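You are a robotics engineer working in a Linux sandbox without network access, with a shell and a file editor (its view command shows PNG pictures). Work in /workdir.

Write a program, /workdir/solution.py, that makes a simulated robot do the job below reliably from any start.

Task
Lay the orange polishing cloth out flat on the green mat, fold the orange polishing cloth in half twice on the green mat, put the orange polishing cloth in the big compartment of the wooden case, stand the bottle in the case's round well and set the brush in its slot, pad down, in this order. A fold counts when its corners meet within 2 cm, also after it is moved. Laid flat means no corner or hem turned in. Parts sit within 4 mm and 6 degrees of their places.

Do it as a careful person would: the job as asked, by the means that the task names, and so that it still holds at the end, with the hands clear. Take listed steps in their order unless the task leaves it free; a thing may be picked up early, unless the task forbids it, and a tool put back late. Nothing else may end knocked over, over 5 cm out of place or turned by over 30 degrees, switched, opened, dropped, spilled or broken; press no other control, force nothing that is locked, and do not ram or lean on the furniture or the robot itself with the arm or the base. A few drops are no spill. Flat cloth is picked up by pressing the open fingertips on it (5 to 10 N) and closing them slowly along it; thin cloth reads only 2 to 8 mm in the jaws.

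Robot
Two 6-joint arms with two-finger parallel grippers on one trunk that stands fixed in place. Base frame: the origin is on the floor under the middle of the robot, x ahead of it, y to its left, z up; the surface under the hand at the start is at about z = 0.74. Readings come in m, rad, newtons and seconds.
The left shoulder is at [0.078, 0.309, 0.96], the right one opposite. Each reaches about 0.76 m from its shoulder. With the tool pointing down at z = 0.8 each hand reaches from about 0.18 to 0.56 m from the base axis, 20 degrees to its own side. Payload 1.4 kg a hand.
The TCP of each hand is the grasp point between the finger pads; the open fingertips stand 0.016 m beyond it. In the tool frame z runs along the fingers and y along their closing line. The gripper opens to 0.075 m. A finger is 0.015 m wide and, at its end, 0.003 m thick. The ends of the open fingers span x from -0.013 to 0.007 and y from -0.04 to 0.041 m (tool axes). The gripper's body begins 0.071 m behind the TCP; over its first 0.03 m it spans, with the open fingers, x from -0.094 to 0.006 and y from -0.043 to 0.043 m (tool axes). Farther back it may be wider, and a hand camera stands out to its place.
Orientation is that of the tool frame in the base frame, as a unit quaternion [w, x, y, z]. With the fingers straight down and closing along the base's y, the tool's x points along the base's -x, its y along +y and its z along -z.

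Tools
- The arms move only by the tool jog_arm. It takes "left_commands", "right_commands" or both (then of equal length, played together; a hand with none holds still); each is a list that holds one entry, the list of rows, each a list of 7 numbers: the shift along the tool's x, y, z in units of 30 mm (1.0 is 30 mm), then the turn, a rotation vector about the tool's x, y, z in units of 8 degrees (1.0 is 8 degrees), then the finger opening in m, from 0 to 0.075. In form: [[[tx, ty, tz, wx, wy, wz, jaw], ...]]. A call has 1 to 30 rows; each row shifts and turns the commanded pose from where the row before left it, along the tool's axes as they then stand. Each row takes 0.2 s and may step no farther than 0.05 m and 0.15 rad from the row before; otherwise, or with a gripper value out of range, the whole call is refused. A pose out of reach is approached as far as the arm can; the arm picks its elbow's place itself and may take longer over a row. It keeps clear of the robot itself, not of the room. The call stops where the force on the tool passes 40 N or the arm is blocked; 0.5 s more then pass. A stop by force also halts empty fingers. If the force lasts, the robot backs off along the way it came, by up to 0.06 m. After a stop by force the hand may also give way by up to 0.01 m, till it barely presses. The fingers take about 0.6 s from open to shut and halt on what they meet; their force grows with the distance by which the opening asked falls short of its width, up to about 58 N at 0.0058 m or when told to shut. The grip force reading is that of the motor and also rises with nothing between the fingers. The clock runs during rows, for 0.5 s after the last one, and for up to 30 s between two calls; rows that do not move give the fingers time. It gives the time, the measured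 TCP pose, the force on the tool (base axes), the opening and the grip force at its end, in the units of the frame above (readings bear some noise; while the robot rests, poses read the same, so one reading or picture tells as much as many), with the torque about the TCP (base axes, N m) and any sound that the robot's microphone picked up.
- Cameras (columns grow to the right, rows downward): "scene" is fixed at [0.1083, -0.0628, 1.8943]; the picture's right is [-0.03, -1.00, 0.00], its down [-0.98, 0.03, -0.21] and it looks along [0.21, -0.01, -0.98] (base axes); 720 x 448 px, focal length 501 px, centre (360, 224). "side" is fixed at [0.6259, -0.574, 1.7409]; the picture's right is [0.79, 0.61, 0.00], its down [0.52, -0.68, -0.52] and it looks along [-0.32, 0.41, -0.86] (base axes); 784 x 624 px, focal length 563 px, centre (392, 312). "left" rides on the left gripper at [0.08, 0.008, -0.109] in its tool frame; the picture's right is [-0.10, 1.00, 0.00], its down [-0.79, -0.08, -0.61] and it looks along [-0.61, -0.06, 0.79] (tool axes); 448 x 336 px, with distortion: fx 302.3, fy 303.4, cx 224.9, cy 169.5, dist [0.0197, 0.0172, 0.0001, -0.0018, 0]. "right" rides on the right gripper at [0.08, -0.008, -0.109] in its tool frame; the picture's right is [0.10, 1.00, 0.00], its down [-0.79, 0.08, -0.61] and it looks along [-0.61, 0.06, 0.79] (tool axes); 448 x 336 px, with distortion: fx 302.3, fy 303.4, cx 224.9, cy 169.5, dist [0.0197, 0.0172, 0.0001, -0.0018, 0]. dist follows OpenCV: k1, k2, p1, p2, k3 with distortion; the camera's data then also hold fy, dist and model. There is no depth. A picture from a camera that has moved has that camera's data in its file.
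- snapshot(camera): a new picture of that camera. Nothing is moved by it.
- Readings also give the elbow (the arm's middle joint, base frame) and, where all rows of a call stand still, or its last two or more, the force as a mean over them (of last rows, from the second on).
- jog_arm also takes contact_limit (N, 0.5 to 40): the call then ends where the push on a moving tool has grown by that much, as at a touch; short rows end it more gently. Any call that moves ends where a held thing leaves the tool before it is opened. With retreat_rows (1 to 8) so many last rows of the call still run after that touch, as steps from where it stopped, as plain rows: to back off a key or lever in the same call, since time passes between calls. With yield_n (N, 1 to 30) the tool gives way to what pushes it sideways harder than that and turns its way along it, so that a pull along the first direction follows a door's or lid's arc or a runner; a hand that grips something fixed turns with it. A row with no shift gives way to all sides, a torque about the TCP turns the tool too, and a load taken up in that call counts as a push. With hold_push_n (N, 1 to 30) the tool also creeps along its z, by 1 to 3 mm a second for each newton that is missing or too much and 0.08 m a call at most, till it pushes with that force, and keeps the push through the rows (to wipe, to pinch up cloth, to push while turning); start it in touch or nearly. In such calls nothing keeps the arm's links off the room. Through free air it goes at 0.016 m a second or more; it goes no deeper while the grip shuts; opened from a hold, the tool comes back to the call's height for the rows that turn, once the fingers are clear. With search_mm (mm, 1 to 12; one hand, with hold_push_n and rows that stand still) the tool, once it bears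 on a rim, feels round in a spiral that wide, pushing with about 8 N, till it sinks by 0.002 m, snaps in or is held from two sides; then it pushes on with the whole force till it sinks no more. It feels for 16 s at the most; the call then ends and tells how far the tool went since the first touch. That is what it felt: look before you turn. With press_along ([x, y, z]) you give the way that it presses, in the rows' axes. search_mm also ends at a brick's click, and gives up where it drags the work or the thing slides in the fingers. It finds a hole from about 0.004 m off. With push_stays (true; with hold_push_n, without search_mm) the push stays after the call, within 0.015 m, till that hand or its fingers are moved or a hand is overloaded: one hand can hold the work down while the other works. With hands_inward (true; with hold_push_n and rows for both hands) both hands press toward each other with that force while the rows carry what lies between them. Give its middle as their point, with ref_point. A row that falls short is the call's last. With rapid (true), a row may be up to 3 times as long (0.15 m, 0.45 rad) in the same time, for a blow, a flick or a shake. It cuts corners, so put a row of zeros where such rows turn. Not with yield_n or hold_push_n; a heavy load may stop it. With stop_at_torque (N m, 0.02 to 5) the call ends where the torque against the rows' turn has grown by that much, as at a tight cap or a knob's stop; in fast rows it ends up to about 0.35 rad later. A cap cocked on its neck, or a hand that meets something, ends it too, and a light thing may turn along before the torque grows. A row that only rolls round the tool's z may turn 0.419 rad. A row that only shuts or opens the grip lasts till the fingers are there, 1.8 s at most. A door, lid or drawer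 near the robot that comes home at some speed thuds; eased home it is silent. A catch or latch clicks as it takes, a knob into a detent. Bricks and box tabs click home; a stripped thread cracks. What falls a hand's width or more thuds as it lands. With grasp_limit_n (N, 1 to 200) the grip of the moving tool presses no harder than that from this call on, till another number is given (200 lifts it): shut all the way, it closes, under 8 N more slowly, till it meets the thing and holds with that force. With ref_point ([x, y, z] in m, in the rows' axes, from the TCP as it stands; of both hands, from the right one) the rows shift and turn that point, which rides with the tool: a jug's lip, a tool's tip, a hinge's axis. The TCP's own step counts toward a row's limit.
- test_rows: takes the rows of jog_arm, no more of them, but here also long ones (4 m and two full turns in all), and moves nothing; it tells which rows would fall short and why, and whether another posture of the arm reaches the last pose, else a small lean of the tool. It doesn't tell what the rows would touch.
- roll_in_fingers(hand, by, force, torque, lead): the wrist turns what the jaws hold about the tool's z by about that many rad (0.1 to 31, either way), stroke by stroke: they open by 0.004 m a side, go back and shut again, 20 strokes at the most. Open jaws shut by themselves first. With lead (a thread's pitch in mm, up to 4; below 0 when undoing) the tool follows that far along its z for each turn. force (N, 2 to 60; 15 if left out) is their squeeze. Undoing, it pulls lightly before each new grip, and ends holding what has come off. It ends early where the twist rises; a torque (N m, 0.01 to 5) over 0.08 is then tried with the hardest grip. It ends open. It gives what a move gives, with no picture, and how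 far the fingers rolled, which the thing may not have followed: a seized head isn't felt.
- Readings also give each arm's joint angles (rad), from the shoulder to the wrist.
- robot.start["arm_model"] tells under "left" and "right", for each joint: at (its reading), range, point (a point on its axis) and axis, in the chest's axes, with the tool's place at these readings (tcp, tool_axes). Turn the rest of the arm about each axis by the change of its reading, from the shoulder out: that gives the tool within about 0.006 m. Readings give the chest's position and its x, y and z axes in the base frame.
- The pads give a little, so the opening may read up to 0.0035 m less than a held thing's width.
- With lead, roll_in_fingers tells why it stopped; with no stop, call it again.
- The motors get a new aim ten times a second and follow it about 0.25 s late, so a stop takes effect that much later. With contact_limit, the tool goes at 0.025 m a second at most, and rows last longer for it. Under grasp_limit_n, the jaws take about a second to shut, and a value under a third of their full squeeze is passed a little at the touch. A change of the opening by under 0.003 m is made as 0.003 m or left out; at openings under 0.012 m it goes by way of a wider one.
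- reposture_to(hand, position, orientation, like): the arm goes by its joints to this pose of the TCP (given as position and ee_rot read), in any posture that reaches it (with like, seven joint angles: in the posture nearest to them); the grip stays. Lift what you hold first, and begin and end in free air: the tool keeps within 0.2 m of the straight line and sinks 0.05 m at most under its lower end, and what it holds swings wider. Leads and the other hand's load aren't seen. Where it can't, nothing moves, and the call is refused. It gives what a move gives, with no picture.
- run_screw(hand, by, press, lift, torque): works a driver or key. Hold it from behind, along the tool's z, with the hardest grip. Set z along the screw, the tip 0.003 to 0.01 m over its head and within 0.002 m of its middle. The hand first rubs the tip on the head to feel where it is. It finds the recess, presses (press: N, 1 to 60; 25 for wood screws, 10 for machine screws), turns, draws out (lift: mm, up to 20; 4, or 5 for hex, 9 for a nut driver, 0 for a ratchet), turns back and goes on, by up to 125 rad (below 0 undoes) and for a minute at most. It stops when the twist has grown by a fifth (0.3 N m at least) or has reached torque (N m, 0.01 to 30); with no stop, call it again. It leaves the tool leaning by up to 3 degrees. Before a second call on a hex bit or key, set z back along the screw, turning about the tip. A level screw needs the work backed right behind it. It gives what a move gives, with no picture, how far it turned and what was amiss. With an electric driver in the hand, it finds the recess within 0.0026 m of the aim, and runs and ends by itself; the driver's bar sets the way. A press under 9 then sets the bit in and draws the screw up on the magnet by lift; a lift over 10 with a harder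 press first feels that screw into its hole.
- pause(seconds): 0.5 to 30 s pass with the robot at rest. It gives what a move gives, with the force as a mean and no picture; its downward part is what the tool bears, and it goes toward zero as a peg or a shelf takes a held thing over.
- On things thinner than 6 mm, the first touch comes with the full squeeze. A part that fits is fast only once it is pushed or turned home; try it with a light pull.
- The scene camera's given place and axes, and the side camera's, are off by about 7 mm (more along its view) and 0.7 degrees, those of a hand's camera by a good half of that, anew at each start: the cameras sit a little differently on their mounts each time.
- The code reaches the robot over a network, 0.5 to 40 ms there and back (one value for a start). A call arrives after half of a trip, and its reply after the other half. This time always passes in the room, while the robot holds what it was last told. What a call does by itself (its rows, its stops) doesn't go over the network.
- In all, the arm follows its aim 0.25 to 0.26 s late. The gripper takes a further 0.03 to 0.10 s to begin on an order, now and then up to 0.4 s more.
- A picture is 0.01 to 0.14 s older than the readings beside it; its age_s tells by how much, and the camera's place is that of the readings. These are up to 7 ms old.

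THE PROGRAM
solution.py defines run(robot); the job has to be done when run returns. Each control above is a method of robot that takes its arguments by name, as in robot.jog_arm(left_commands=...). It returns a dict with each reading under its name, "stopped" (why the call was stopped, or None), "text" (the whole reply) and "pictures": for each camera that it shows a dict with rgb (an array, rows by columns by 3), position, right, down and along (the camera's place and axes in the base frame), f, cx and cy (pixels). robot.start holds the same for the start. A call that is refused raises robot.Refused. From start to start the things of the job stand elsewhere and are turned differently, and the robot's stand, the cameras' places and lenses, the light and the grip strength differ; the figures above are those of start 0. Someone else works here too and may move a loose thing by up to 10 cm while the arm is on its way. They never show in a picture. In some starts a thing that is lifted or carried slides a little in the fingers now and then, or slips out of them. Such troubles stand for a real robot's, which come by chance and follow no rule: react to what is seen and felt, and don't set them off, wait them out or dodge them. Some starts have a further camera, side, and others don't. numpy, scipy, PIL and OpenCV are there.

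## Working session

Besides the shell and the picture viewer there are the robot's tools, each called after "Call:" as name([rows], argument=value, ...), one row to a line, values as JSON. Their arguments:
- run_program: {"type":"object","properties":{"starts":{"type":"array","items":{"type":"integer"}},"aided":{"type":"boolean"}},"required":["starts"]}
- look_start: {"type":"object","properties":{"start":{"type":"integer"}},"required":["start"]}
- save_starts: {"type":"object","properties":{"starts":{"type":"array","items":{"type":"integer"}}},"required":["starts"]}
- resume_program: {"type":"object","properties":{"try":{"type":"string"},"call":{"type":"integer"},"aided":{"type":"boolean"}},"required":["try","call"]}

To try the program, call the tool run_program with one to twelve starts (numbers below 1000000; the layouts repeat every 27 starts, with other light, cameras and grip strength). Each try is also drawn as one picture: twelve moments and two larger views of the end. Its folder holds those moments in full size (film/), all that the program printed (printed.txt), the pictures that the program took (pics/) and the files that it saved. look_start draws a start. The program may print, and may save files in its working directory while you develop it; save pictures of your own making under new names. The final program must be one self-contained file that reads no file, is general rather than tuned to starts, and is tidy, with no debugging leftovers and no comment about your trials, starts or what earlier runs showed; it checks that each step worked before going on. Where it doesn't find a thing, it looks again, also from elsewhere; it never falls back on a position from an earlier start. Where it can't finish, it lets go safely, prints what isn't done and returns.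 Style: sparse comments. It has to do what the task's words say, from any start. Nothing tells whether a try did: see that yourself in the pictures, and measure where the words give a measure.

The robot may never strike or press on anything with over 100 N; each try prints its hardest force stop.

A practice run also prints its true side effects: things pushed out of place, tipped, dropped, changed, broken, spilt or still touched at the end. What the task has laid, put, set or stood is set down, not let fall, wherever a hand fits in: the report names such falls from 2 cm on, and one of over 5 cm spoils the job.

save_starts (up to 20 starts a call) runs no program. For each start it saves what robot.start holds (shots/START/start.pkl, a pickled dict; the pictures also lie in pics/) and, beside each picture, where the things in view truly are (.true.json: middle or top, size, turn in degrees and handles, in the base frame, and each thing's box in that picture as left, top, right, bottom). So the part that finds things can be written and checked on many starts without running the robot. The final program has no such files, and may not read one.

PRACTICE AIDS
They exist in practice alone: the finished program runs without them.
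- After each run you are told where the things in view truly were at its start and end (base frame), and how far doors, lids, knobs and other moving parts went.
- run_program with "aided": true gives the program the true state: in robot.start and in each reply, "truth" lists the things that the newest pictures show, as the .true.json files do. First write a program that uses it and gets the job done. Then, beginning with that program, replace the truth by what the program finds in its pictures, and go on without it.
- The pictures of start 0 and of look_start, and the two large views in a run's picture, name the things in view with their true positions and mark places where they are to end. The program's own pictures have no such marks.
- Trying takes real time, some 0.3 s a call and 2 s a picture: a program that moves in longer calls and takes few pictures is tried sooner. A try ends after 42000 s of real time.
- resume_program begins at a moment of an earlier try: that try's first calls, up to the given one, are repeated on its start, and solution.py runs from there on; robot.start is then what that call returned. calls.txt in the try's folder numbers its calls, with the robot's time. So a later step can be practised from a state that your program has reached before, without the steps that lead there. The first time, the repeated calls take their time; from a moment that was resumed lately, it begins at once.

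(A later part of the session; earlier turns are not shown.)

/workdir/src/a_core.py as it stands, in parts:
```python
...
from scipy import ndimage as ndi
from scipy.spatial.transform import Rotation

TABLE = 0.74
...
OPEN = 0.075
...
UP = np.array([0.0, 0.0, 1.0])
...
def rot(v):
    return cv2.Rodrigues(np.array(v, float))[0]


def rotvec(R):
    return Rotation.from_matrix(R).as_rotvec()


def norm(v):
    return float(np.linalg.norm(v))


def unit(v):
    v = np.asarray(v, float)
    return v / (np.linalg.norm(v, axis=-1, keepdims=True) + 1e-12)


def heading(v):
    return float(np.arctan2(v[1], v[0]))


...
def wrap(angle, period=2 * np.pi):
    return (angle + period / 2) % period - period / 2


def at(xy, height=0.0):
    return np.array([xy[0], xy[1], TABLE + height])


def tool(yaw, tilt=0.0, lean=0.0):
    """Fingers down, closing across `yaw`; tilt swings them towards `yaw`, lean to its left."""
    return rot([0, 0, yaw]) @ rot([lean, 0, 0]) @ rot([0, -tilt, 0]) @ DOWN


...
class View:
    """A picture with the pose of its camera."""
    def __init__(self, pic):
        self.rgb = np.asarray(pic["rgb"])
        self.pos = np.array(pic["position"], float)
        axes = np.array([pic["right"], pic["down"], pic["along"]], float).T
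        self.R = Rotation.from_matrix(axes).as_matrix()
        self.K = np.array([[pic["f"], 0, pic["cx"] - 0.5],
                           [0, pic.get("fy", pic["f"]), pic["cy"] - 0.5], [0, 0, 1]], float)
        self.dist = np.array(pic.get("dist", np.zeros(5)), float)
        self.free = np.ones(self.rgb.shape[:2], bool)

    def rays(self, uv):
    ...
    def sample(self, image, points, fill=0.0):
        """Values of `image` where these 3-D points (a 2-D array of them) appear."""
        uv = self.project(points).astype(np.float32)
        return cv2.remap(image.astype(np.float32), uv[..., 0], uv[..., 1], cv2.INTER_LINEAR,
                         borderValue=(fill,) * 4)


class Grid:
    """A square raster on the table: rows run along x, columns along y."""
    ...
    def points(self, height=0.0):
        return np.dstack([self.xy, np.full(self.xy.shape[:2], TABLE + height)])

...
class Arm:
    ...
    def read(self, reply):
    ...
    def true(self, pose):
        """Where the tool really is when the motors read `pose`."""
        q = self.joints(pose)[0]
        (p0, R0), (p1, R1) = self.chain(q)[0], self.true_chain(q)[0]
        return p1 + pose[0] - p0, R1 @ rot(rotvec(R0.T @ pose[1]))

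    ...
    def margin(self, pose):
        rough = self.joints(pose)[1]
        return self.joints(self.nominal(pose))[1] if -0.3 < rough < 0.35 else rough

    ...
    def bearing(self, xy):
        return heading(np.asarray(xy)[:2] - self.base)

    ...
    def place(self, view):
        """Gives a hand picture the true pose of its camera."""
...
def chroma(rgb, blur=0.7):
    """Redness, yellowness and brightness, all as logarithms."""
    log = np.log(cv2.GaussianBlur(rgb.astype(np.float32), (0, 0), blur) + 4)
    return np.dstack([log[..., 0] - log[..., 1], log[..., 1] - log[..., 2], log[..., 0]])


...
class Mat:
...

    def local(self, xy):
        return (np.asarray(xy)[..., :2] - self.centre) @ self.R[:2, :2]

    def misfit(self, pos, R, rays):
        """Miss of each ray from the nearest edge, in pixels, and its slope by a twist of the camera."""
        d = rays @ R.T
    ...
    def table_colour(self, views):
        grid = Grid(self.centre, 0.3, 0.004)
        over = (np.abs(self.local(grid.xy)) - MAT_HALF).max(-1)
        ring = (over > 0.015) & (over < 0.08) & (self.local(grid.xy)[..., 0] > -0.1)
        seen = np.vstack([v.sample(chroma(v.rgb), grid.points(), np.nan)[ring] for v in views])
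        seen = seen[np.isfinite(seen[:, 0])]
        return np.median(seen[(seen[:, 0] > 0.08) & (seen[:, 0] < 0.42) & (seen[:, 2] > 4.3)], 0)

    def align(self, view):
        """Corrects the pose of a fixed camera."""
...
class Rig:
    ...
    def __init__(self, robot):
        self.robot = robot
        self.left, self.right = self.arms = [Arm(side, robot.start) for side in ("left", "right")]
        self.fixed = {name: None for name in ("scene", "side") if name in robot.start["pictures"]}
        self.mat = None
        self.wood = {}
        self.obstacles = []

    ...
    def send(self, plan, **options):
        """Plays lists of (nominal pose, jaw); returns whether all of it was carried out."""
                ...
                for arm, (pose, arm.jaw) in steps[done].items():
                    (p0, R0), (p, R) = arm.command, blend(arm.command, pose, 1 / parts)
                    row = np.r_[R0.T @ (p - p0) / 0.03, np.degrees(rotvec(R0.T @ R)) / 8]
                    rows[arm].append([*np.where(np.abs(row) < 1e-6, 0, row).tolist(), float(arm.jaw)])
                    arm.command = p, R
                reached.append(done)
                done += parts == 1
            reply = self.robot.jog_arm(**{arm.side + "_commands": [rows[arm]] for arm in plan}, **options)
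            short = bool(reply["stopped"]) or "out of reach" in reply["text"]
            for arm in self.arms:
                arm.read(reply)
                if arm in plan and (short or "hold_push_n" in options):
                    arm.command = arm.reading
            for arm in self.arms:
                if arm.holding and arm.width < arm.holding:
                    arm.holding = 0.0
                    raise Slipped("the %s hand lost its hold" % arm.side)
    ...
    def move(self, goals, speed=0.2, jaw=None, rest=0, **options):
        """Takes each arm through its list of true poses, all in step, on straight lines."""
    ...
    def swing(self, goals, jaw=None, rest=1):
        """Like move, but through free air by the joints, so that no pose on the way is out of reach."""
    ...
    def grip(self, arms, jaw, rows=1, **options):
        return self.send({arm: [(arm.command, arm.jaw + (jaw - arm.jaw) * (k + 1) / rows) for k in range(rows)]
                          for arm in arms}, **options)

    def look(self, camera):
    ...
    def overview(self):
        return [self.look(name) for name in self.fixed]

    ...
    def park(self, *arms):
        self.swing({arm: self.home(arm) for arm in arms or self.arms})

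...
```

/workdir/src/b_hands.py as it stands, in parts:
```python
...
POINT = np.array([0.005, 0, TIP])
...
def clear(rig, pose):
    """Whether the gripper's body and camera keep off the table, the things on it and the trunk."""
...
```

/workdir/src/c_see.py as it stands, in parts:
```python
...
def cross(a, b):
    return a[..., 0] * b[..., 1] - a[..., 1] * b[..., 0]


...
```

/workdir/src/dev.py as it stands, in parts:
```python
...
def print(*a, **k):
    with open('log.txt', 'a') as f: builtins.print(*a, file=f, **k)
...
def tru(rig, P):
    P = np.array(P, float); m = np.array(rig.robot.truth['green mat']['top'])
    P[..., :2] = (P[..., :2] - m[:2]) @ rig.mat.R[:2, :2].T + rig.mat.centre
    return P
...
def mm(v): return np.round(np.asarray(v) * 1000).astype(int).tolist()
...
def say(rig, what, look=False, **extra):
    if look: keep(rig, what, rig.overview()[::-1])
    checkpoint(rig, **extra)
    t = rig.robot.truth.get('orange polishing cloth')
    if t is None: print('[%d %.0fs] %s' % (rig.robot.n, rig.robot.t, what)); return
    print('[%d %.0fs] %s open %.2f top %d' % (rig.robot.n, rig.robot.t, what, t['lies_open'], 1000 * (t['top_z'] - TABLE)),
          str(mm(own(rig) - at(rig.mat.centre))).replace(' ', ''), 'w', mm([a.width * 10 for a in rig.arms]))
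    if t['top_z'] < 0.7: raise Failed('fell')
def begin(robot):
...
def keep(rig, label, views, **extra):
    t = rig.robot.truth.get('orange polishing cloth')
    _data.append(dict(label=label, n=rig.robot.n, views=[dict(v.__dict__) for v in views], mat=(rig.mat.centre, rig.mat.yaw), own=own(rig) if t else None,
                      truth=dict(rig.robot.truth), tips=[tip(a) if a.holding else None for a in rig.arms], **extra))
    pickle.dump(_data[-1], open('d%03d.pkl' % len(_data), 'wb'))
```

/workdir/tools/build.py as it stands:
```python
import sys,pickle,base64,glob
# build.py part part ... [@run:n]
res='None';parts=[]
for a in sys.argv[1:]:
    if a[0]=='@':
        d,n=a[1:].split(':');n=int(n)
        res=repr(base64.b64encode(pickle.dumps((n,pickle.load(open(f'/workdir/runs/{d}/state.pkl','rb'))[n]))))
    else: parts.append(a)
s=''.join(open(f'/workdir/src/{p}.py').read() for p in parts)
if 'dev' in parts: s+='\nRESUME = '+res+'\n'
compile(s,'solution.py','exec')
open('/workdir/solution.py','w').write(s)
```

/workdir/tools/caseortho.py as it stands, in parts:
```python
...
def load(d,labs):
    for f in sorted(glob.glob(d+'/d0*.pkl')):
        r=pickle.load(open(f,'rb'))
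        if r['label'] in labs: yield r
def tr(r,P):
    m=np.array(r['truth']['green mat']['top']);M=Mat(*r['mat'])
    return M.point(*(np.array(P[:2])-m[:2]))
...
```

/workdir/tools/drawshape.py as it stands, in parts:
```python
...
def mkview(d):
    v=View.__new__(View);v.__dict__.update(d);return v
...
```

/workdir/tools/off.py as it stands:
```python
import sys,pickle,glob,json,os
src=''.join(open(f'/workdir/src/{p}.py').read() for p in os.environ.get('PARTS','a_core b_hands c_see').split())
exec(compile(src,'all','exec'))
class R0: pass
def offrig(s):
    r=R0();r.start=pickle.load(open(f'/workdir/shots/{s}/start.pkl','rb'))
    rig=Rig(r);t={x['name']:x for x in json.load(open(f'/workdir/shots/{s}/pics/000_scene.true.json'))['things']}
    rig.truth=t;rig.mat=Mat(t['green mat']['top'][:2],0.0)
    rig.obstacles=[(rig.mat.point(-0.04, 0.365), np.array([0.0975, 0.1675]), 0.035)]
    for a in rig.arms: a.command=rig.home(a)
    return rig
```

View /workdir/view/t.png

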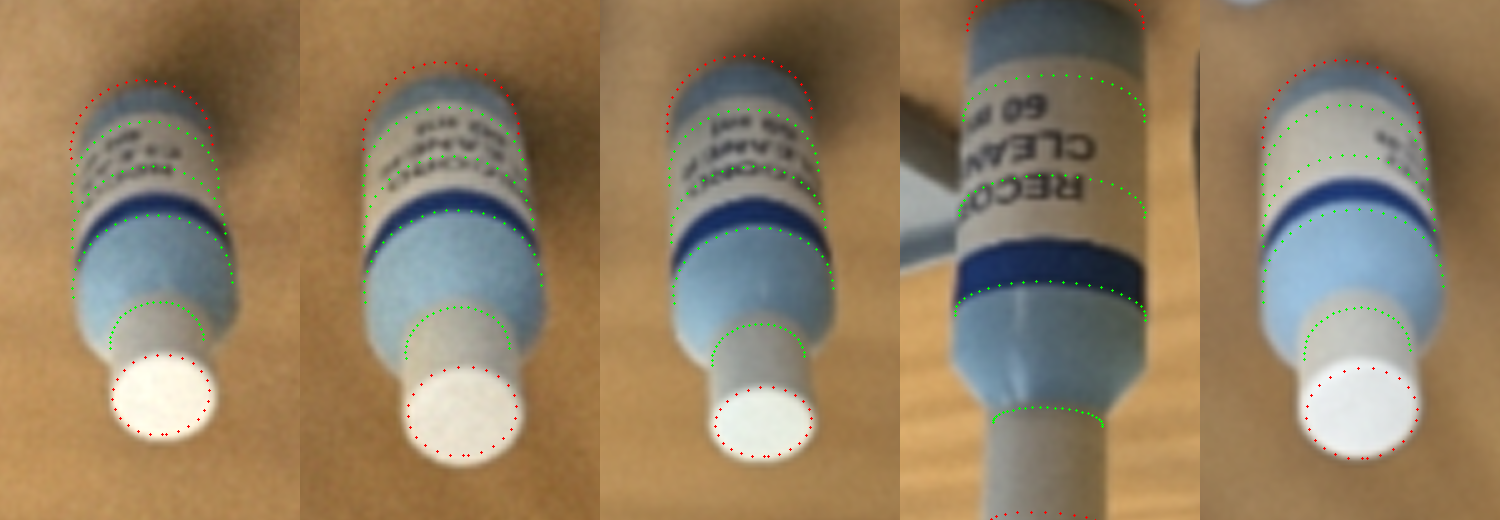

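```bash
cd /workdir && cat > src/f_things.py <<'E'


# ---------------------------------------------------------------- seeing the case, the bottle and the brush

TRAY, FLOOR, FRAME, RIM = 0.005, 0.010, 0.0205, 0.031
WELL, SLOT, BAY = np.array([0.0555, -0.0855]), np.array([-0.0275, -0.0855]), np.array([0.0, 0.03])


def circle(radius, z, centre=(0, 0), count=24):
    a = np.linspace(0, 2 * np.pi, count + 1)
    return np.c_[centre[0] + radius * np.cos(a), centre[1] + radius * np.sin(a), np.full(len(a), z)]


def frame(half, z, centre=(0, 0)):
    signs = np.array([(1, 1), (-1, 1), (-1, -1), (1, -1), (1, 1)])
    return np.c_[signs * half + centre, np.full(5, z)]


def segments(line):
    return np.stack([line[:-1], line[1:]], 1)


def silhouette(points, eye):
    hull = ConvexHull(points)
    front = hull.equations @ np.r_[eye, 1] > 0
    face, corner = np.nonzero(front[:, None] & ~front[hull.neighbors])
    return points[np.stack([hull.simplices[face, corner - 1], hull.simplices[face, corner - 2]], 1)]


class Thing:
    """A rigid thing of known shape, whose pose is found by laying its edges on those in pictures."""
    spacing = 0.003

    def __init__(self, p, R=np.eye(3)):
        self.p, self.R, self.score = np.array(p, float), R, 0.0

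    def point(self, xy):
        return (self.p + self.R[:, :2] @ xy)[:2]

    def probes(self, view, pixels):
        eye = (view.pos - self.p) @ self.R
        ends = self.edges(eye)
        run = np.r_[0, np.cumsum(np.linalg.norm(ends[:, 1] - ends[:, 0], axis=1))]
        marks = np.arange(self.spacing / 2, run[-1], self.spacing)
        i = np.searchsorted(run, marks) - 1
        along = unit(ends[i, 1] - ends[i, 0])
        P = ends[i, 0] + along * (marks - run[i])[:, None]
        across = unit(np.cross(along, P - eye)) * np.linalg.norm(P - eye, axis=1, keepdims=True) * pixels / view.K[0, 0]
        weight = np.linalg.norm(np.cross(along, unit(P - eye)), axis=1)
        return np.vstack([P + across, P - across]), weight / weight.sum()

    def fit(self, views, shift, turn=0.0, rise=0.0, tilt=0.0):
        """Searches round the present pose, drawing ever closer round the best of many trials."""
        random = np.random.default_rng(0)
        spread = np.diag([shift, shift, rise, tilt, tilt, turn])
        for pixels in (2.0,) * 4 + (1.4,) * 3 + (1.0,) * 4:
            trials = np.vstack([np.zeros(6), random.normal(size=(400, 6)) @ spread])
            p, R = self.p + trials[:, :3], Rotation.from_rotvec(trials[:, 3:]).as_matrix() @ self.R
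            scores = np.zeros(len(trials))
            for view in views:
                probes, weight = self.probes(view, pixels)
                seen = view.sample(view.tones(pixels), p[:, None] + probes @ R.transpose(0, 2, 1), np.nan)
                step = np.linalg.norm(seen[:, :len(weight)] - seen[:, len(weight):], axis=2)
                scores += np.nan_to_num(step / (step + 0.25), nan=0.25) @ weight / len(views)
            best = np.argsort(-scores)[:16]
            self.p, self.R, self.score = p[best[0]], R[best[0]], scores[best[0]]
            spread = np.linalg.qr(np.vstack([(trials[best] - trials[best[0]]) / 5, 0.3 * spread]))[1]
        return self

    def colour(self, view, points):
        """Median colour, as against the table's, at those points that are in the picture."""
        seen = view.sample(chroma(view.rgb) - view.wood, (self.p + points @ self.R.T)[None], np.nan)[0]
        seen = seen[np.isfinite(seen[:, 0])]
        return np.median(seen, 0) if len(seen) > len(points) / 2 else np.full(3, np.nan)


class Case(Thing):
    spacing = 0.004
    half = np.array([0.088, 0.118])

    def edges(self, eye):
        lines = (frame((0.083, 0.083), RIM, BAY), frame((0.083, 0.0275), RIM, (0, WELL[1])),
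                 frame((0.049, 0.016), FRAME, SLOT), circle(0.0177, RIM, WELL))
        return np.vstack([segments(line) for line in lines])


class Bottle(Thing):
    name = "bottle"
    body = np.vstack([circle(0.016, 0), circle(0.017, 0.002), circle(0.017, 0.066), circle(0.0105, 0.079)])
    cap = np.vstack([circle(0.01, 0.079), circle(0.01, 0.098)])

    def edges(self, eye):
        rings = np.vstack([segments(circle(0.017, z)) for z in (0.016, 0.052, 0.06)])
        facing_eye = (rings[:, 0, :2] * (eye - rings[:, 0])[:, :2]).sum(1) > 0
        return np.vstack([silhouette(self.body, eye), silhouette(self.cap, eye), rings[facing_eye]])


class Brush(Thing):
    name = "brush"
    block = np.vstack([frame((0.048, 0.015), 0.006), frame((0.048, 0.015), 0.025), frame((0.0465, 0.0125), 0.029),
                       frame((0.045, 0.01), 0.03)])

    def edges(self, eye):
        return silhouette(self.block, eye)


def patches(grid, mask, size, rim, count):
    """The likeliest places and yaws of a rectangle that is filled by the mask and stands apart from the rest of it."""
    kernel = Grid((0, 0), int((norm(size) / 2 + rim) / grid.step + 1) * grid.step, grid.step)
    yaws, scores = np.arange(-np.pi / 2, np.pi / 2, np.pi / 36), []
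    for yaw in yaws:
        over = (np.abs(kernel.xy @ rot([0, 0, yaw])[:2, :2]) - np.array(size) / 2).max(-1)
        inner, outer = over < 0, (over > 0) & (over < rim)
        scores.append(cv2.filter2D(mask.astype(np.float32), -1, inner / inner.sum() - outer / outer.sum()))
    best = np.max(scores, 0)
    peaks = np.argwhere((best == ndi.maximum_filter(best, 9)) & (best > 0))
    peaks = sorted(map(tuple, peaks), key=lambda c: -best[c])[:count]
    return [(grid.xy[c], yaws[np.argmax([s[c] for s in scores])], best[c]) for c in peaks]
E
python3 - <<'E'
import re
p='/workdir/src/a_core.py';s=open(p).read()
s=s.replace("from scipy.spatial.transform import Rotation","from scipy.spatial import ConvexHull\nfrom scipy.spatial.transform import Rotation")
s=s.replace("""        self.free = np.ones(self.rgb.shape[:2], bool)
""","""
    def tones(self, pixels):
        return chroma(self.rgb, 0.6 * pixels) * np.float32([2, 1.5, 1])
""")
open(p,'w').write(s)
E
cd tools && cat > fittest.py <<'E'
import os;os.environ['PARTS']='a_core b_hands c_see f_things'
from caseortho import *
import time
rng=np.random.default_rng(1)
for d in sorted(glob.glob('../runs/028_*')):
  out={}
  for r in load(d,['bottle','brush','case','slot','well']):
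    v=mkview(r['views'][0]);T=r['truth'];yaw=r['mat'][1]
    cls,name={'bottle':(Bottle,'cleaner bottle'),'brush':(Brush,'record brush')}.get(r['label'],(Case,'wooden case'))
    t=T[name];p=np.r_[tr(r,t['centre']),TABLE if cls is Case else t['foot_top_z'][0]];y=yaw+np.radians(t['yaw']+90)
    th=cls(p+np.r_[rng.normal(size=2)*0.004,0],rot([0,0,y+rng.normal()*0.04]));t0=time.time()
    th.fit([v],0.006,0 if cls is Bottle else 0.06)
    e=th.p-p if cls is not Case else th.point(WELL)-Case(p,rot([0,0,y])).point(WELL)
    out.setdefault(cls.__name__,[]).append('(%.1f %.1f %.1f° s%.2f)'%(e[0]*1000,e[1]*1000,0 if cls is Bottle else np.degrees(heading(th.R[:,0])-y),th.score))
  print(d[-7:],'%.2fs'%(time.time()-t0))
  for k in out: print('   ',k,*out[k])
E
python3 fittest.py
```

```text
_start0 0.22s
    Bottle (-0.3 0.7 0.0° s0.60) (0.1 0.7 0.0° s0.62) (-0.5 2.6 0.0° s0.59)
    Brush (1.6 1.1 -0.2° s0.67) (-0.6 1.0 0.1° s0.69)
    Case (-0.4 -0.9 -0.0° s0.65) (0.6 0.7 0.2° s0.61) (0.2 -0.2 0.0° s0.64) (-0.0 0.4 0.2° s0.57) (-1.7 2.2 0.2° s0.52) (0.1 0.3 0.1° s0.47)
start10 0.23s
    Bottle (-0.6 -0.4 0.0° s0.52) (0.1 -0.6 0.0° s0.54) (-0.4 1.8 0.0° s0.54)
    Brush (0.3 1.6 -0.1° s0.68) (-0.5 -0.4 -0.1° s0.70)
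    Case (-0.0 0.9 0.2° s0.65) (-0.8 1.4 0.1° s0.57) (0.4 0.2 -0.0° s0.64) (-0.3 1.4 0.1° s0.57) (0.1 1.1 0.1° s0.52) (0.3 0.8 0.1° s0.45)
start13 0.22s
    Bottle (-1.4 -0.8 0.0° s0.59) (-0.6 -1.4 0.0° s0.61) (-1.2 3.1 0.0° s0.58)
    Brush (0.3 0.1 -0.3° s0.67) (-0.5 -0.3 -0.2° s0.69)
    Case (-0.1 0.5 0.1° s0.64) (-1.2 1.1 0.1° s0.57) (-0.1 0.3 -0.0° s0.63) (-0.7 1.1 0.2° s0.56) (-0.3 1.2 -0.0° s0.50) (-0.8 0.8 0.1° s0.44)
start21 0.24s
    Bottle (-0.7 -0.2 0.0° s0.64) (-1.0 0.4 0.0° s0.63) (0.5 -0.6 0.0° s0.61)
    Brush (1.5 0.6 0.0° s0.67) (2.1 0.5 0.0° s0.68)
    Case (0.5 0.4 0.2° s0.64) (0.1 1.0 0.1° s0.57) (0.1 0.5 0.2° s0.66) (-0.5 -1.0 -0.1° s0.56) (-0.8 0.1 -0.0° s0.51) (-0.9 0.1 -0.2° s0.45)
start32 0.23s
    Bottle (-2.8 1.0 0.0° s0.65) (-0.9 -1.2 0.0° s0.66) (-5.0 2.5 0.0° s0.58)
    Brush (-0.5 0.8 0.1° s0.68) (-1.2 -0.0 -0.1° s0.70)
    Case (0.1 -0.2 -0.0° s0.62) (-2.3 -0.6 -0.0° s0.57) (0.5 -0.3 -0.1° s0.67) (-1.8 1.4 0.1° s0.56) (-0.0 1.8 0.1° s0.52) (-0.8 1.7 0.2° s0.46)
start45 0.25s
    Bottle (-4.3 -0.8 0.0° s0.62) (-3.8 -1.6 0.0° s0.66) (-4.9 2.1 0.0° s0.61)
    Brush (-2.0 -0.7 -0.3° s0.69) (-2.1 -0.8 -0.1° s0.64)
    Case (0.5 -0.6 0.1° s0.65) (-1.1 0.5 0.1° s0.59) (-1.3 -0.7 0.0° s0.64) (-1.5 -0.3 0.1° s0.57) (-0.9 1.1 0.2° s0.51) (-0.7 1.2 0.0° s0.46)
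```

```bash
cd /workdir && cat >> src/f_things.py <<'E'


def plan_view(rig, view, height):
    grid = Grid(rig.mat.point(0, 0.25), 0.52, 0.004)
    return grid, np.moveaxis(view.sample(chroma(view.rgb) - view.wood, grid.points(height), np.nan), -1, 0)


def find_case(rig, view):
    grid, (red, yellow, light) = plan_view(rig, view, FRAME)
    felt = (light < -0.55) & (red > -0.4) | (red > 0.15)
    return [Case(at(xy), rot([0, 0, yaw + flip])).fit([view], 0.004, 0.03)
            for xy, yaw, fill in patches(grid, felt, (0.166, 0.226), 0.016, 3) if fill > 0.35 for flip in (0, np.pi)]


def find_brush(rig, view):
    grid, (red, yellow, light) = plan_view(rig, view, 0.03)
    wood = (np.abs(red - 0.3 * yellow) < 0.1) & (yellow > -0.15) & (light > -0.6)
    return [Brush(at(xy, support(rig, xy)), rot([0, 0, yaw])).fit([view], 0.004, 0.06)
            for xy, yaw, fill in patches(grid, wood, (0.096, 0.03), 0.012, 2) if fill > 0.4]


def find_bottle(rig, view):
    grid, (red, yellow, light) = plan_view(rig, view, 0.062)
    blue = (red < -0.31) & (red + 2 * yellow < -1.17) & (light > -1.6)
    return [Bottle(at(xy, support(rig, xy))).fit([view], 0.007)
            for xy, _, fill in patches(grid, blue, (0.025, 0.025), 0.012, 3) if fill > 0.2]


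def support(rig, xy):
    return 0.0
E
cd tools && cat > coarse.py <<'E'
import os;os.environ['PARTS']='a_core b_hands c_see f_things'
from off import *
for s in list(range(27)):
    rig=offrig(s);d=rig.robot.start;T=dict(rig.truth)
    T.update({x['name']:x for x in json.load(open(f'/workdir/shots/{s}/pics/000_side.true.json'))['things']})
    for cam in sys.argv[1:]:
        v=View(d['pictures'][cam]);rig.mat.align(v);v.wood=rig.mat.table_colour([v]);o=[]
        for f,n in ((find_case,'wooden case'),(find_brush,'record brush'),(find_bottle,'cleaner bottle')):
            c=sorted(f(rig,v),key=lambda t:-t.score)[:3]
            o.append(n[-5:]+' '+' '.join('%d/%.2f'%(1000*norm(t.p[:2]-T[n]['centre'][:2])+(500 if f is find_case and t.R[0,0]<0 else 0),t.score) for t in c))
        print(s,cam,' | '.join(o))
E
python3 coarse.py scene
```

```text
0 scene  case 4/0.62 51/0.56 504/0.47 | brush 3/0.73 502/0.67 | ottle 3/0.64 247/0.54 913/0.46
1 scene  case 540/0.56 540/0.56 40/0.56 | brush 2/0.74 484/0.66 | ottle 1/0.67
2 scene  case 39/0.57 38/0.57 39/0.57 | brush 2/0.75 420/0.64 | ottle 2/0.63 2/0.63 2/0.63
3 scene  case 4/0.62 44/0.56 544/0.56 | brush 3/0.72 487/0.64 | ottle 1/0.65
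4 scene  case 551/0.49 551/0.49 551/0.49 | brush 7/0.71 451/0.61 | ottle 2/0.64
5 scene  case 5/0.59 5/0.59 44/0.49 | brush 3/0.72 579/0.58 | ottle 1/0.66 1/0.66 1/0.66
6 scene  case 5/0.60 5/0.59 35/0.45 | brush 3/0.71 602/0.61 | ottle 1/0.62
7 scene  case 549/0.53 549/0.53 39/0.48 | brush 5/0.71 562/0.59 | ottle 3/0.64 3/0.64 232/0.35
8 scene  case 3/0.55 4/0.53 548/0.52 | brush 3/0.69 589/0.63 | ottle 2/0.67 2/0.67 760/0.57
9 scene  case 6/0.57 561/0.44 507/0.43 | brush 2/0.69 496/0.56 | ottle 587/0.41 518/0.38 755/0.16
10 scene  case 1/0.63 6/0.57 543/0.46 | brush 4/0.70 4/0.70 | ottle 14/0.49
11 scene  case 540/0.55 539/0.55 539/0.53 | brush 3/0.73 449/0.71 | ottle 1/0.66 706/0.44 691/0.35
12 scene  case 545/0.56 48/0.53 48/0.53 | brush 4/0.73 556/0.65 | ottle 0/0.64
13 scene  case 540/0.53 540/0.53 539/0.52 | brush 4/0.73 504/0.58 | ottle 2/0.64
14 scene  case 540/0.56 540/0.56 538/0.53 | brush 3/0.73 481/0.60 | ottle 0/0.65 0/0.65
15 scene  case 2/0.61 5/0.58 44/0.48 | brush 2/0.73 508/0.64 | ottle 2/0.65 2/0.65 2/0.65
16 scene  case 544/0.55 41/0.52 41/0.52 | brush 3/0.72 623/0.62 | ottle 2/0.63 707/0.46
17 scene  case 40/0.54 40/0.54 40/0.54 | brush 4/0.72 379/0.60 | ottle 1/0.63 0/0.62
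18 scene  case 7/0.57 7/0.57 547/0.51 | brush 4/0.70 469/0.63 | ottle 3/0.67 3/0.67 3/0.67
19 scene  case 50/0.54 544/0.52 544/0.51 | brush 1/0.71 605/0.64 | ottle 1/0.65
20 scene  case 6/0.57 6/0.57 50/0.48 | brush 4/0.68 602/0.60 | ottle 
21 scene  case 6/0.59 6/0.57 545/0.55 | brush 3/0.70 559/0.58 | ottle 3/0.64 3/0.64 775/0.16
22 scene  case 40/0.55 40/0.55 40/0.55 | brush 3/0.74 608/0.57 | ottle 1/0.64
23 scene  case 2/0.57 4/0.55 46/0.50 | brush 4/0.68 563/0.63 | ottle 2/0.65 2/0.65 2/0.65
24 scene  case 4/0.59 544/0.54 544/0.54 | brush 3/0.70 3/0.70 | ottle 2/0.63 2/0.63 2/0.63
25 scene  case 6/0.59 544/0.53 542/0.45 | brush 3/0.70 517/0.64 | ottle 1/0.68 1/0.68 1/0.68
26 scene  case 37/0.57 537/0.57 538/0.56 | brush 2/0.75 485/0.65 | ottle 5/0.53 5/0.53
```

```bash
cd /workdir/tools && python3 - <<'E'
import os;os.environ['PARTS']='a_core b_hands c_see f_things'
from off import *
ims=[]
for s in (1,4,9,12,20):
    rig=offrig(s);d=rig.robot.start
    v=View(d['pictures']['scene']);rig.mat.align(v);v.wood=rig.mat.table_colour([v])
    grid,(red,yellow,light)=plan_view(rig,v,FRAME)
    felt = (light < -0.55) & (red > -0.4) | (red > 0.15)
    im=v.sample(v.rgb,grid.points(FRAME))[::-1,::-1,::-1].astype(np.uint8)
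    ims.append(np.vstack([im[50:210],np.dstack([felt[::-1,::-1]*255]*3).astype(np.uint8)[50:210]]))
cv2.imwrite('../view/t.png',cv2.resize(np.hstack(ims),None,fx=1.25,fy=1.25))
E
```

```text
(no output)
```

View /workdir/view/t.png

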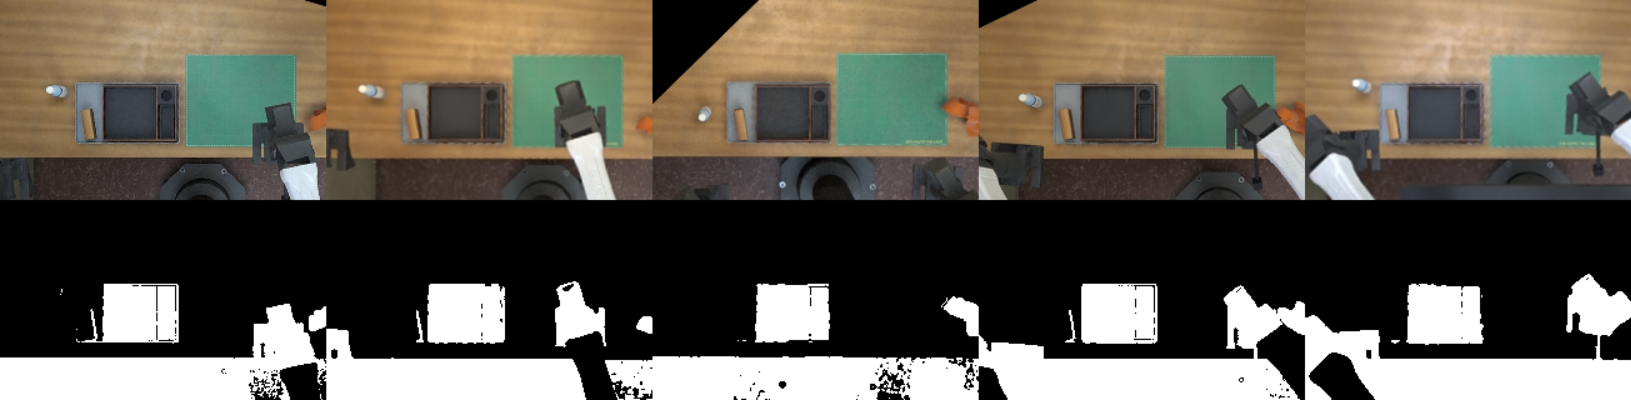

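```bash
cd /workdir && python3 - <<'E'
p='/workdir/src/f_things.py';s=open(p).read()
s=s.replace("""                step = np.linalg.norm(seen[:, :len(weight)] - seen[:, len(weight):], axis=2)
""","""                step = self.contrast(seen[:, :len(weight)] - seen[:, len(weight):])
""")
s=s.replace("""    def probes(self, view, pixels):""","""    def contrast(self, step):
        return np.linalg.norm(step, axis=2)

    def probes(self, view, pixels):""")
s=s.replace("""    half = np.array([0.088, 0.118])

""","""
    def contrast(self, step):
        return np.maximum(step @ [-0.6, -0.3, -0.7], 0)

""")
s=s.replace("(0.166, 0.226), 0.016, 3) if fill > 0.35","(0.182, 0.242), 0.016, 2) if fill > 0.35")
s=s.replace("""    blue = (red < -0.31) & (red + 2 * yellow < -1.17) & (light > -1.6)
""","""    blue = np.nan_to_num(np.clip(np.minimum(-red, -yellow) / 0.15 - 1.5, 0, 1.5) * (light > -0.8))
""")
s=s.replace("patches(grid, blue, (0.025, 0.025), 0.012, 3) if fill > 0.2]","patches(grid, blue, (0.025, 0.025), 0.012, 4) if fill > 0.15]")
s=s.replace(".fit([view], 0.004, 0.03)",".fit([view], 0.005, 0.03)")
open(p,'w').write(s)
E
cd tools; python3 coarse.py scene; python3 fittest.py | grep Case
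```

```text
0 scene  case 0/0.62 501/0.35 439/0.25 | brush 3/0.73 502/0.67 | ottle 3/0.64 474/0.43 748/0.38
1 scene  case 0/0.64 500/0.37 535/0.34 | brush 2/0.74 484/0.66 | ottle 1/0.67 170/0.44 128/0.40
2 scene  case 0/0.60 500/0.35 1079/0.09 | brush 2/0.75 420/0.64 | ottle 2/0.63
3 scene  case 0/0.62 0/0.62 501/0.37 | brush 3/0.72 487/0.64 | ottle 1/0.65 628/0.27 628/0.25
4 scene  case 3/0.51 505/0.32 535/0.26 | brush 7/0.71 451/0.61 | ottle 2/0.64 753/0.57 690/0.44
5 scene  case 1/0.55 502/0.33 376/0.19 | brush 3/0.72 579/0.58 | ottle 1/0.66 570/0.37 662/0.28
6 scene  case 1/0.57 501/0.33 531/0.27 | brush 3/0.71 602/0.61 | ottle 1/0.62 732/0.45 770/0.41
7 scene  case 1/0.55 502/0.32 531/0.26 | brush 5/0.71 562/0.59 | ottle 3/0.64 505/0.41 881/0.29
8 scene  case 3/0.52 505/0.30 490/0.23 | brush 3/0.69 589/0.63 | ottle 2/0.67 761/0.57 779/0.43
9 scene  case 1/0.53 1/0.53 502/0.32 | brush 2/0.69 496/0.56 | ottle 2/0.65 516/0.38 344/0.38
10 scene  case 2/0.56 2/0.56 503/0.34 | brush 4/0.70 4/0.70 | ottle 14/0.49 669/0.49 565/0.09
11 scene  case 0/0.53 500/0.30 535/0.24 | brush 3/0.73 449/0.71 | ottle 1/0.65
12 scene  case 1/0.56 43/0.31 502/0.30 | brush 4/0.73 556/0.65 | ottle 0/0.64 773/0.47 824/0.39
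13 scene  case 0/0.58 500/0.36 490/0.20 | brush 4/0.73 504/0.58 | ottle 2/0.64
14 scene  case 0/0.60 500/0.37 964/0.25 | brush 3/0.73 481/0.60 | ottle 0/0.65
15 scene  case 1/0.55 502/0.31 526/0.17 | brush 2/0.73 508/0.64 | ottle 2/0.65 581/0.34 627/0.30
16 scene  case 0/0.57 500/0.34 35/0.30 | brush 3/0.72 623/0.62 | ottle 2/0.63 706/0.42 747/0.40
17 scene  case 0/0.54 500/0.33 897/0.21 | brush 4/0.72 379/0.60 | ottle 0/0.62 623/0.39 658/0.33
18 scene  case 2/0.51 2/0.51 504/0.33 | brush 4/0.70 469/0.63 | ottle 3/0.67 535/0.46 522/0.33
19 scene  case 0/0.61 501/0.35 970/0.17 | brush 1/0.71 605/0.64 | ottle 1/0.65 115/0.47 141/0.44
20 scene  case 2/0.53 503/0.34 505/0.17 | brush 4/0.68 602/0.60 | ottle 3/0.62
21 scene  case 2/0.54 502/0.33 532/0.28 | brush 3/0.70 559/0.58 | ottle 3/0.64 882/0.52 921/0.43
22 scene  case 0/0.60 501/0.34 535/0.32 | brush 3/0.74 608/0.57 | ottle 1/0.64 825/0.44
23 scene  case 3/0.53 3/0.53 504/0.33 | brush 4/0.68 563/0.63 | ottle 2/0.65
24 scene  case 1/0.61 502/0.36 531/0.30 | brush 3/0.70 3/0.70 | ottle 2/0.63 755/0.45 777/0.35
25 scene  case 1/0.57 2/0.56 504/0.34 | brush 3/0.70 517/0.64 | ottle 1/0.68 697/0.54 518/0.35
26 scene  case 1/0.56 501/0.33 559/0.33 | brush 2/0.75 485/0.65 | ottle 6/0.52 567/0.45 48/0.42
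    Case (0.0 -1.2 -0.2° s0.52) (0.6 0.2 0.1° s0.47) (0.6 -0.4 -0.2° s0.54) (0.4 0.3 0.1° s0.50) (-1.4 2.0 -0.2° s0.45) (0.2 0.3 -0.0° s0.41)
    Case (0.3 0.6 -0.1° s0.54) (-0.9 1.1 -0.1° s0.46) (0.5 -0.3 -0.3° s0.55) (-0.1 1.3 0.0° s0.51) (-0.1 0.8 -0.4° s0.45) (0.6 0.6 -0.2° s0.41)
    Case (0.2 0.3 -0.1° s0.53) (-1.0 0.9 -0.1° s0.46) (0.2 0.0 -0.3° s0.53) (-0.3 0.9 0.1° s0.49) (0.2 1.2 -0.2° s0.44) (-0.6 0.8 -0.1° s0.40)
    Case (0.5 0.3 0.1° s0.53) (0.2 0.4 -0.2° s0.46) (0.4 0.2 0.0° s0.56) (-0.3 -1.1 -0.1° s0.50) (-0.9 0.0 -0.2° s0.45) (-0.9 0.1 -0.2° s0.41)
    Case (0.1 -0.4 -0.3° s0.51) (-2.2 -0.6 -0.2° s0.47) (0.4 -0.6 -0.3° s0.57) (-1.8 1.3 0.1° s0.50) (0.3 1.7 -0.2° s0.45) (-0.8 1.6 0.2° s0.41)
    Case (1.0 -0.9 -0.1° s0.53) (-0.8 0.3 0.1° s0.46) (-0.8 -1.1 -0.3° s0.55) (-1.4 -0.5 -0.1° s0.50) (-0.7 0.9 -0.2° s0.44) (-0.5 1.2 -0.2° s0.41)
```

```bash
cd /workdir && python3 - <<'E'
p='/workdir/src/f_things.py';s=open(p).read()
a=s.index("def plan_view");s=s[:a]+'''def plan_view(rig, view, height):
    grid = Grid(rig.mat.point(0, 0.25), 0.52, 0.004)
    return grid, np.moveaxis(view.sample(chroma(view.rgb) - view.wood, grid.points(height), np.nan), -1, 0)


def support(rig, xy):
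    """The height at which a thing stands at this place."""
    local = rig.case.local(xy)
    if norm(local - WELL) < 0.006 or (np.abs(local - SLOT) < 0.006).all() or (np.abs(local - BAY) < 0.075).all():
        return FLOOR
    return TRAY if (np.abs(local - TRAY_CENTRE) < TRAY_HALF).all() else 0.0


def find_case(rig, views):
    found = []
    for view in views:
        grid, (red, yellow, light) = plan_view(rig, view, FRAME)
        felt = (light < -0.55) & (red > -0.4) | (red > 0.15)
        found += [Case(at(xy), rot([0, 0, yaw + flip])).fit([view], 0.005, 0.03) for flip in (0, np.pi)
                  for xy, yaw, fill in patches(grid, felt, (0.182, 0.242), 0.016, 2) if fill > 0.35]
    case = max(found, key=lambda c: c.score, default=None)
    return case if case and case.score > 0.4 else None


def find_brush(rig, view):
    grid, (red, yellow, light) = plan_view(rig, view, 0.03)
    wood = (np.abs(red - 0.3 * yellow) < 0.1) & (yellow > -0.15) & (light > -0.6)
    return [Brush(at(xy, support(rig, xy)), rot([0, 0, yaw])).fit([view], 0.004, 0.06)
            for xy, yaw, fill in patches(grid, wood, (0.096, 0.03), 0.012, 2) if fill > 0.4]


def find_bottle(rig, view):
    grid, (red, yellow, light) = plan_view(rig, view, 0.062)
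    blue = np.nan_to_num(np.clip(np.minimum(-red, -yellow) / 0.15 - 1.5, 0, 1.5) * (light > -0.8))
    return [Bottle(at(xy, support(rig, xy))).fit([view], 0.007)
            for xy, _, fill in patches(grid, blue, (0.025, 0.025), 0.012, 4) if fill > 0.15]
'''
s=s.replace("""def circle(""","""TRAY_CENTRE, TRAY_HALF = np.array([0.0, 0.042]), np.array([0.0975, 0.1675])


def circle(""",1).replace("0.03])\n\n\nTRAY_CENTRE","0.03])\nTRAY_CENTRE")
s=s.replace("""    def contrast(self, step):
        return np.linalg.norm""","""    def local(self, xy):
        return (np.asarray(xy)[:2] - self.p[:2]) @ self.R[:2, :2]

    def contrast(self, step):
        return np.linalg.norm""")
open(p,'w').write(s)
E
cat > src/g_stow.py <<'E'


# ---------------------------------------------------------------- stowing the bottle and the brush

def inspect(rig, arm, point, height=0.16):
    """A picture from the hand, taken as steeply over the point as the arm can."""
    for tilt in np.arange(-0.1, 0.9, 0.05):
        R = tool(arm.bearing(point), tilt)
        sight, p = R @ unit([-0.42, 0, 1]), point - R @ arm.lens
        pose = p + sight * (TABLE + height - (p + R @ POINT)[2]) / sight[2], R
        if arm.margin(pose) > 0.08 and clear(rig, pose):
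            break
    rig.swing({arm: pose})
    return rig.look(arm)


def settle(rig, arm, pose, **options):
    """Goes to the pose and makes up for what the soft joints leave."""
    rig.move({arm: pose}, rest=1, **options)
    for _ in range(4):
        (p, R), (q, Q) = arm.aim, arm.pose
        print('     settle', np.round((pose[0] - q) * 1000, 1), np.round(np.degrees(rotvec(pose[1] @ Q.T)), 2))  # DEV
        if norm(pose[0] - q) < 0.0005 and norm(rotvec(pose[1] @ Q.T)) < 0.005:
            break
        rig.move({arm: (p + 0.8 * (pose[0] - q), rot(0.8 * rotvec(pose[1] @ Q.T)) @ R)}, rest=1)


def holding(thing, hold):
    return thing.p + thing.R @ hold[0], thing.R @ hold[1]


def hold_of(thing, pose):
    return thing.R.T @ (pose[0] - thing.p), thing.R.T @ pose[1]


def held(kind, hold, pose):
    R = pose[1] @ hold[1].T
    return kind(pose[0] - R @ hold[0], R)


def raised(pose, height):
    return pose[0] + UP * height, pose[1]


def berth(rig, arm, kind):
    if kind is Bottle:
        xy = rig.case.point(WELL)
        return Bottle(at(xy, FLOOR), rot([0, 0, arm.bearing(xy)]))
    yaw = wrap(heading(rig.case.R[:, 0]), np.pi)
    return Brush(at(rig.case.point(SLOT), FLOOR), rot([0, 0, yaw]))


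def stow(rig, kind):
    arm = rig.left
    rig.park()
    views = rig.overview()
    rig.case = find_case(rig, views)
    print('case', mm(rig.case.p), rig.case.score)  # DEV
    found = [t for v in views + [rig.look(arm)] for t in (find_bottle if kind is Bottle else find_brush)(rig, v)]
    thing = max(found, key=lambda t: t.score)
    tell(rig, 'coarse', thing)  # DEV
    goal = berth(rig, arm, kind)
    view = inspect(rig, arm, goal.p + UP * 0.02, 0.15)
    rig.case.fit([view], 0.004, 0.02)
    tell(rig, 'case', rig.case, view)  # DEV
    view = inspect(rig, arm, thing.p + UP * 0.04, 0.15)
    thing.fit([view], 0.006, 0.05 * (kind is Brush))
    tell(rig, 'close', thing, view)  # DEV
    if kind is Bottle:
        thing.R = rot([0, 0, arm.bearing(thing.p)])
    goal = berth(rig, arm, kind)
    for tilt in np.arange(0.3, 1.0, 0.05):
        hold = np.array([0, 0, 0.058 if kind is Bottle else 0.029]), tool(0, tilt)
        if min(arm.margin(raised(holding(t, hold), h)) for t in (thing, goal) for h in (0, 0.04)) > 0.15:
            break
    print('tilt', tilt)  # DEV
    p, R = holding(thing, hold)
    gap = OPEN if kind is Bottle else 0.05
    rig.swing({arm: (p - R[:, 2] * 0.07, R)}, jaw=gap)
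    view = rig.look(arm)
    thing.fit([view], 0.004, 0.03 * (kind is Brush))
    tell(rig, 'near', thing, view)  # DEV
    settle(rig, arm, holding(thing, hold), speed=0.1)
    view = rig.look(arm)
    thing.fit([view], 0.002, 0.02 * (kind is Brush))
    tell(rig, 'between', thing, view)  # DEV
    rig.grip([arm], 0, grasp_limit_n=25)
    rig.grip([arm], 0, 2)
    print('width', arm.width, arm.grip)  # DEV
    arm.holding = 0.02
    view = rig.look(arm)
    thing.fit([view], 0.002, 0.02 * (kind is Brush))
    tell(rig, 'gripped', thing, view)  # DEV
    hold = hold_of(thing, arm.pose)
    print('hold', mm(hold[0]))  # DEV
    top = TABLE + 0.045
    over = raised(holding(goal, hold), top - goal.p[2])
    rig.move({arm: [raised(arm.aim, top - thing.p[2]), over]}, speed=0.15)
    settle(rig, arm, raised(holding(goal, hold), RIM + 0.006 - FLOOR))
    view = rig.look(arm)
    thing = held(kind, hold, view.tool)
    tell(rig, 'expected', thing)  # DEV
    thing.fit([view], 0.002, 0.02 * (kind is Brush), 0.002, 0.03)
    tell(rig, 'carried', thing, view)  # DEV
    rig.case.fit([view], 0.001, 0.003)
    tell(rig, 'case', rig.case)  # DEV
    say(rig, 'over')  # DEV
    goal = berth(rig, arm, kind)
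    seat = holding(goal, hold)
    settle(rig, arm, raised(seat, (RIM if kind is Bottle else FRAME) + 0.003 - FLOOR))
    rig.look(arm); tell(rig, 'above', held(kind, hold, arm.pose))  # DEV
    down = (-arm.command[1][2]).tolist()
    rig.send({arm: [(arm.command, 0)] * 3}, hold_push_n=8, search_mm=4, press_along=down)
    print(rig.text)  # DEV
    view = rig.look(arm); tell(rig, 'seated', held(kind, hold, arm.pose), view)  # DEV
    arm.holding = 0.0
    rig.grip([arm], arm.width + 0.008, 2, grasp_limit_n=200)
    rig.move({arm: [raised(arm.pose, 0.03)]}, speed=0.08)
    rig.move({arm: [raised(arm.pose, 0.07)]}, jaw=gap)
    view = inspect(rig, arm, goal.p + UP * 0.04, 0.15)
    goal.fit([view], 0.002, 0.02 * (kind is Brush), 0.003, 0.03)
    tell(rig, 'end', goal, view)  # DEV
    say(rig, 'stowed')  # DEV
E
cat >> src/dev.py <<'E'
def tell(rig, what, thing, view=None):
    name = {'Bottle': 'cleaner bottle', 'Brush': 'record brush', 'Case': 'wooden case'}[type(thing).__name__]
    t = rig.robot.truth.get(name)
    if view is not None: keep(rig, what, [view], thing=(type(thing).__name__, thing.p, thing.R))
    if t is None: print('  [%d] %s %s' % (rig.robot.n, what, name), mm(thing.p), 's%.2f' % thing.score); return
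    c = thing.p + thing.R[:, 2] * {'Bottle': 0.049, 'Brush': 0.015, 'Case': 0.018}[type(thing).__name__]
    T = tru(rig, t['centre'])
    cs = rig.robot.truth.get('wooden case')
    print('  [%d] %-9s %-6s err %s s%.2f tilt %.1f/%s yaw %.1f/%s' % (rig.robot.n, what, name.split()[-1], np.round((c - T) * 1000, 1), thing.score, np.degrees(np.arccos(min(1, thing.R[2, 2]))), t['tilt'],
          np.degrees(heading(thing.R[:, 0]) - rig.mat.yaw), t['yaw'] + 90), 'true in case', mm(np.array(t['centre']) - [*cs['centre'][:2], TABLE]) if cs else '')
E
python3 - <<'E'
p='/workdir/src/a_core.py';s=open(p).read()
s=s.replace("""            short = bool(reply["stopped"])""","""            self.text = reply["text"]  # DEV
            short = bool(reply["stopped"])""")
s=s.replace("        self.mat = None\n","        self.mat = self.case = None\n")
open(p,'w').write(s)
E
cat > src/exp19.py <<'E'
def main(robot):
    rig = begin(robot)
    stow(rig, Bottle)
    stow(rig, Brush)
    rig.park()
E
python3 tools/build.py a_core b_hands c_see d_spread f_things g_stow dev exp19
```

```text
(no output)
```

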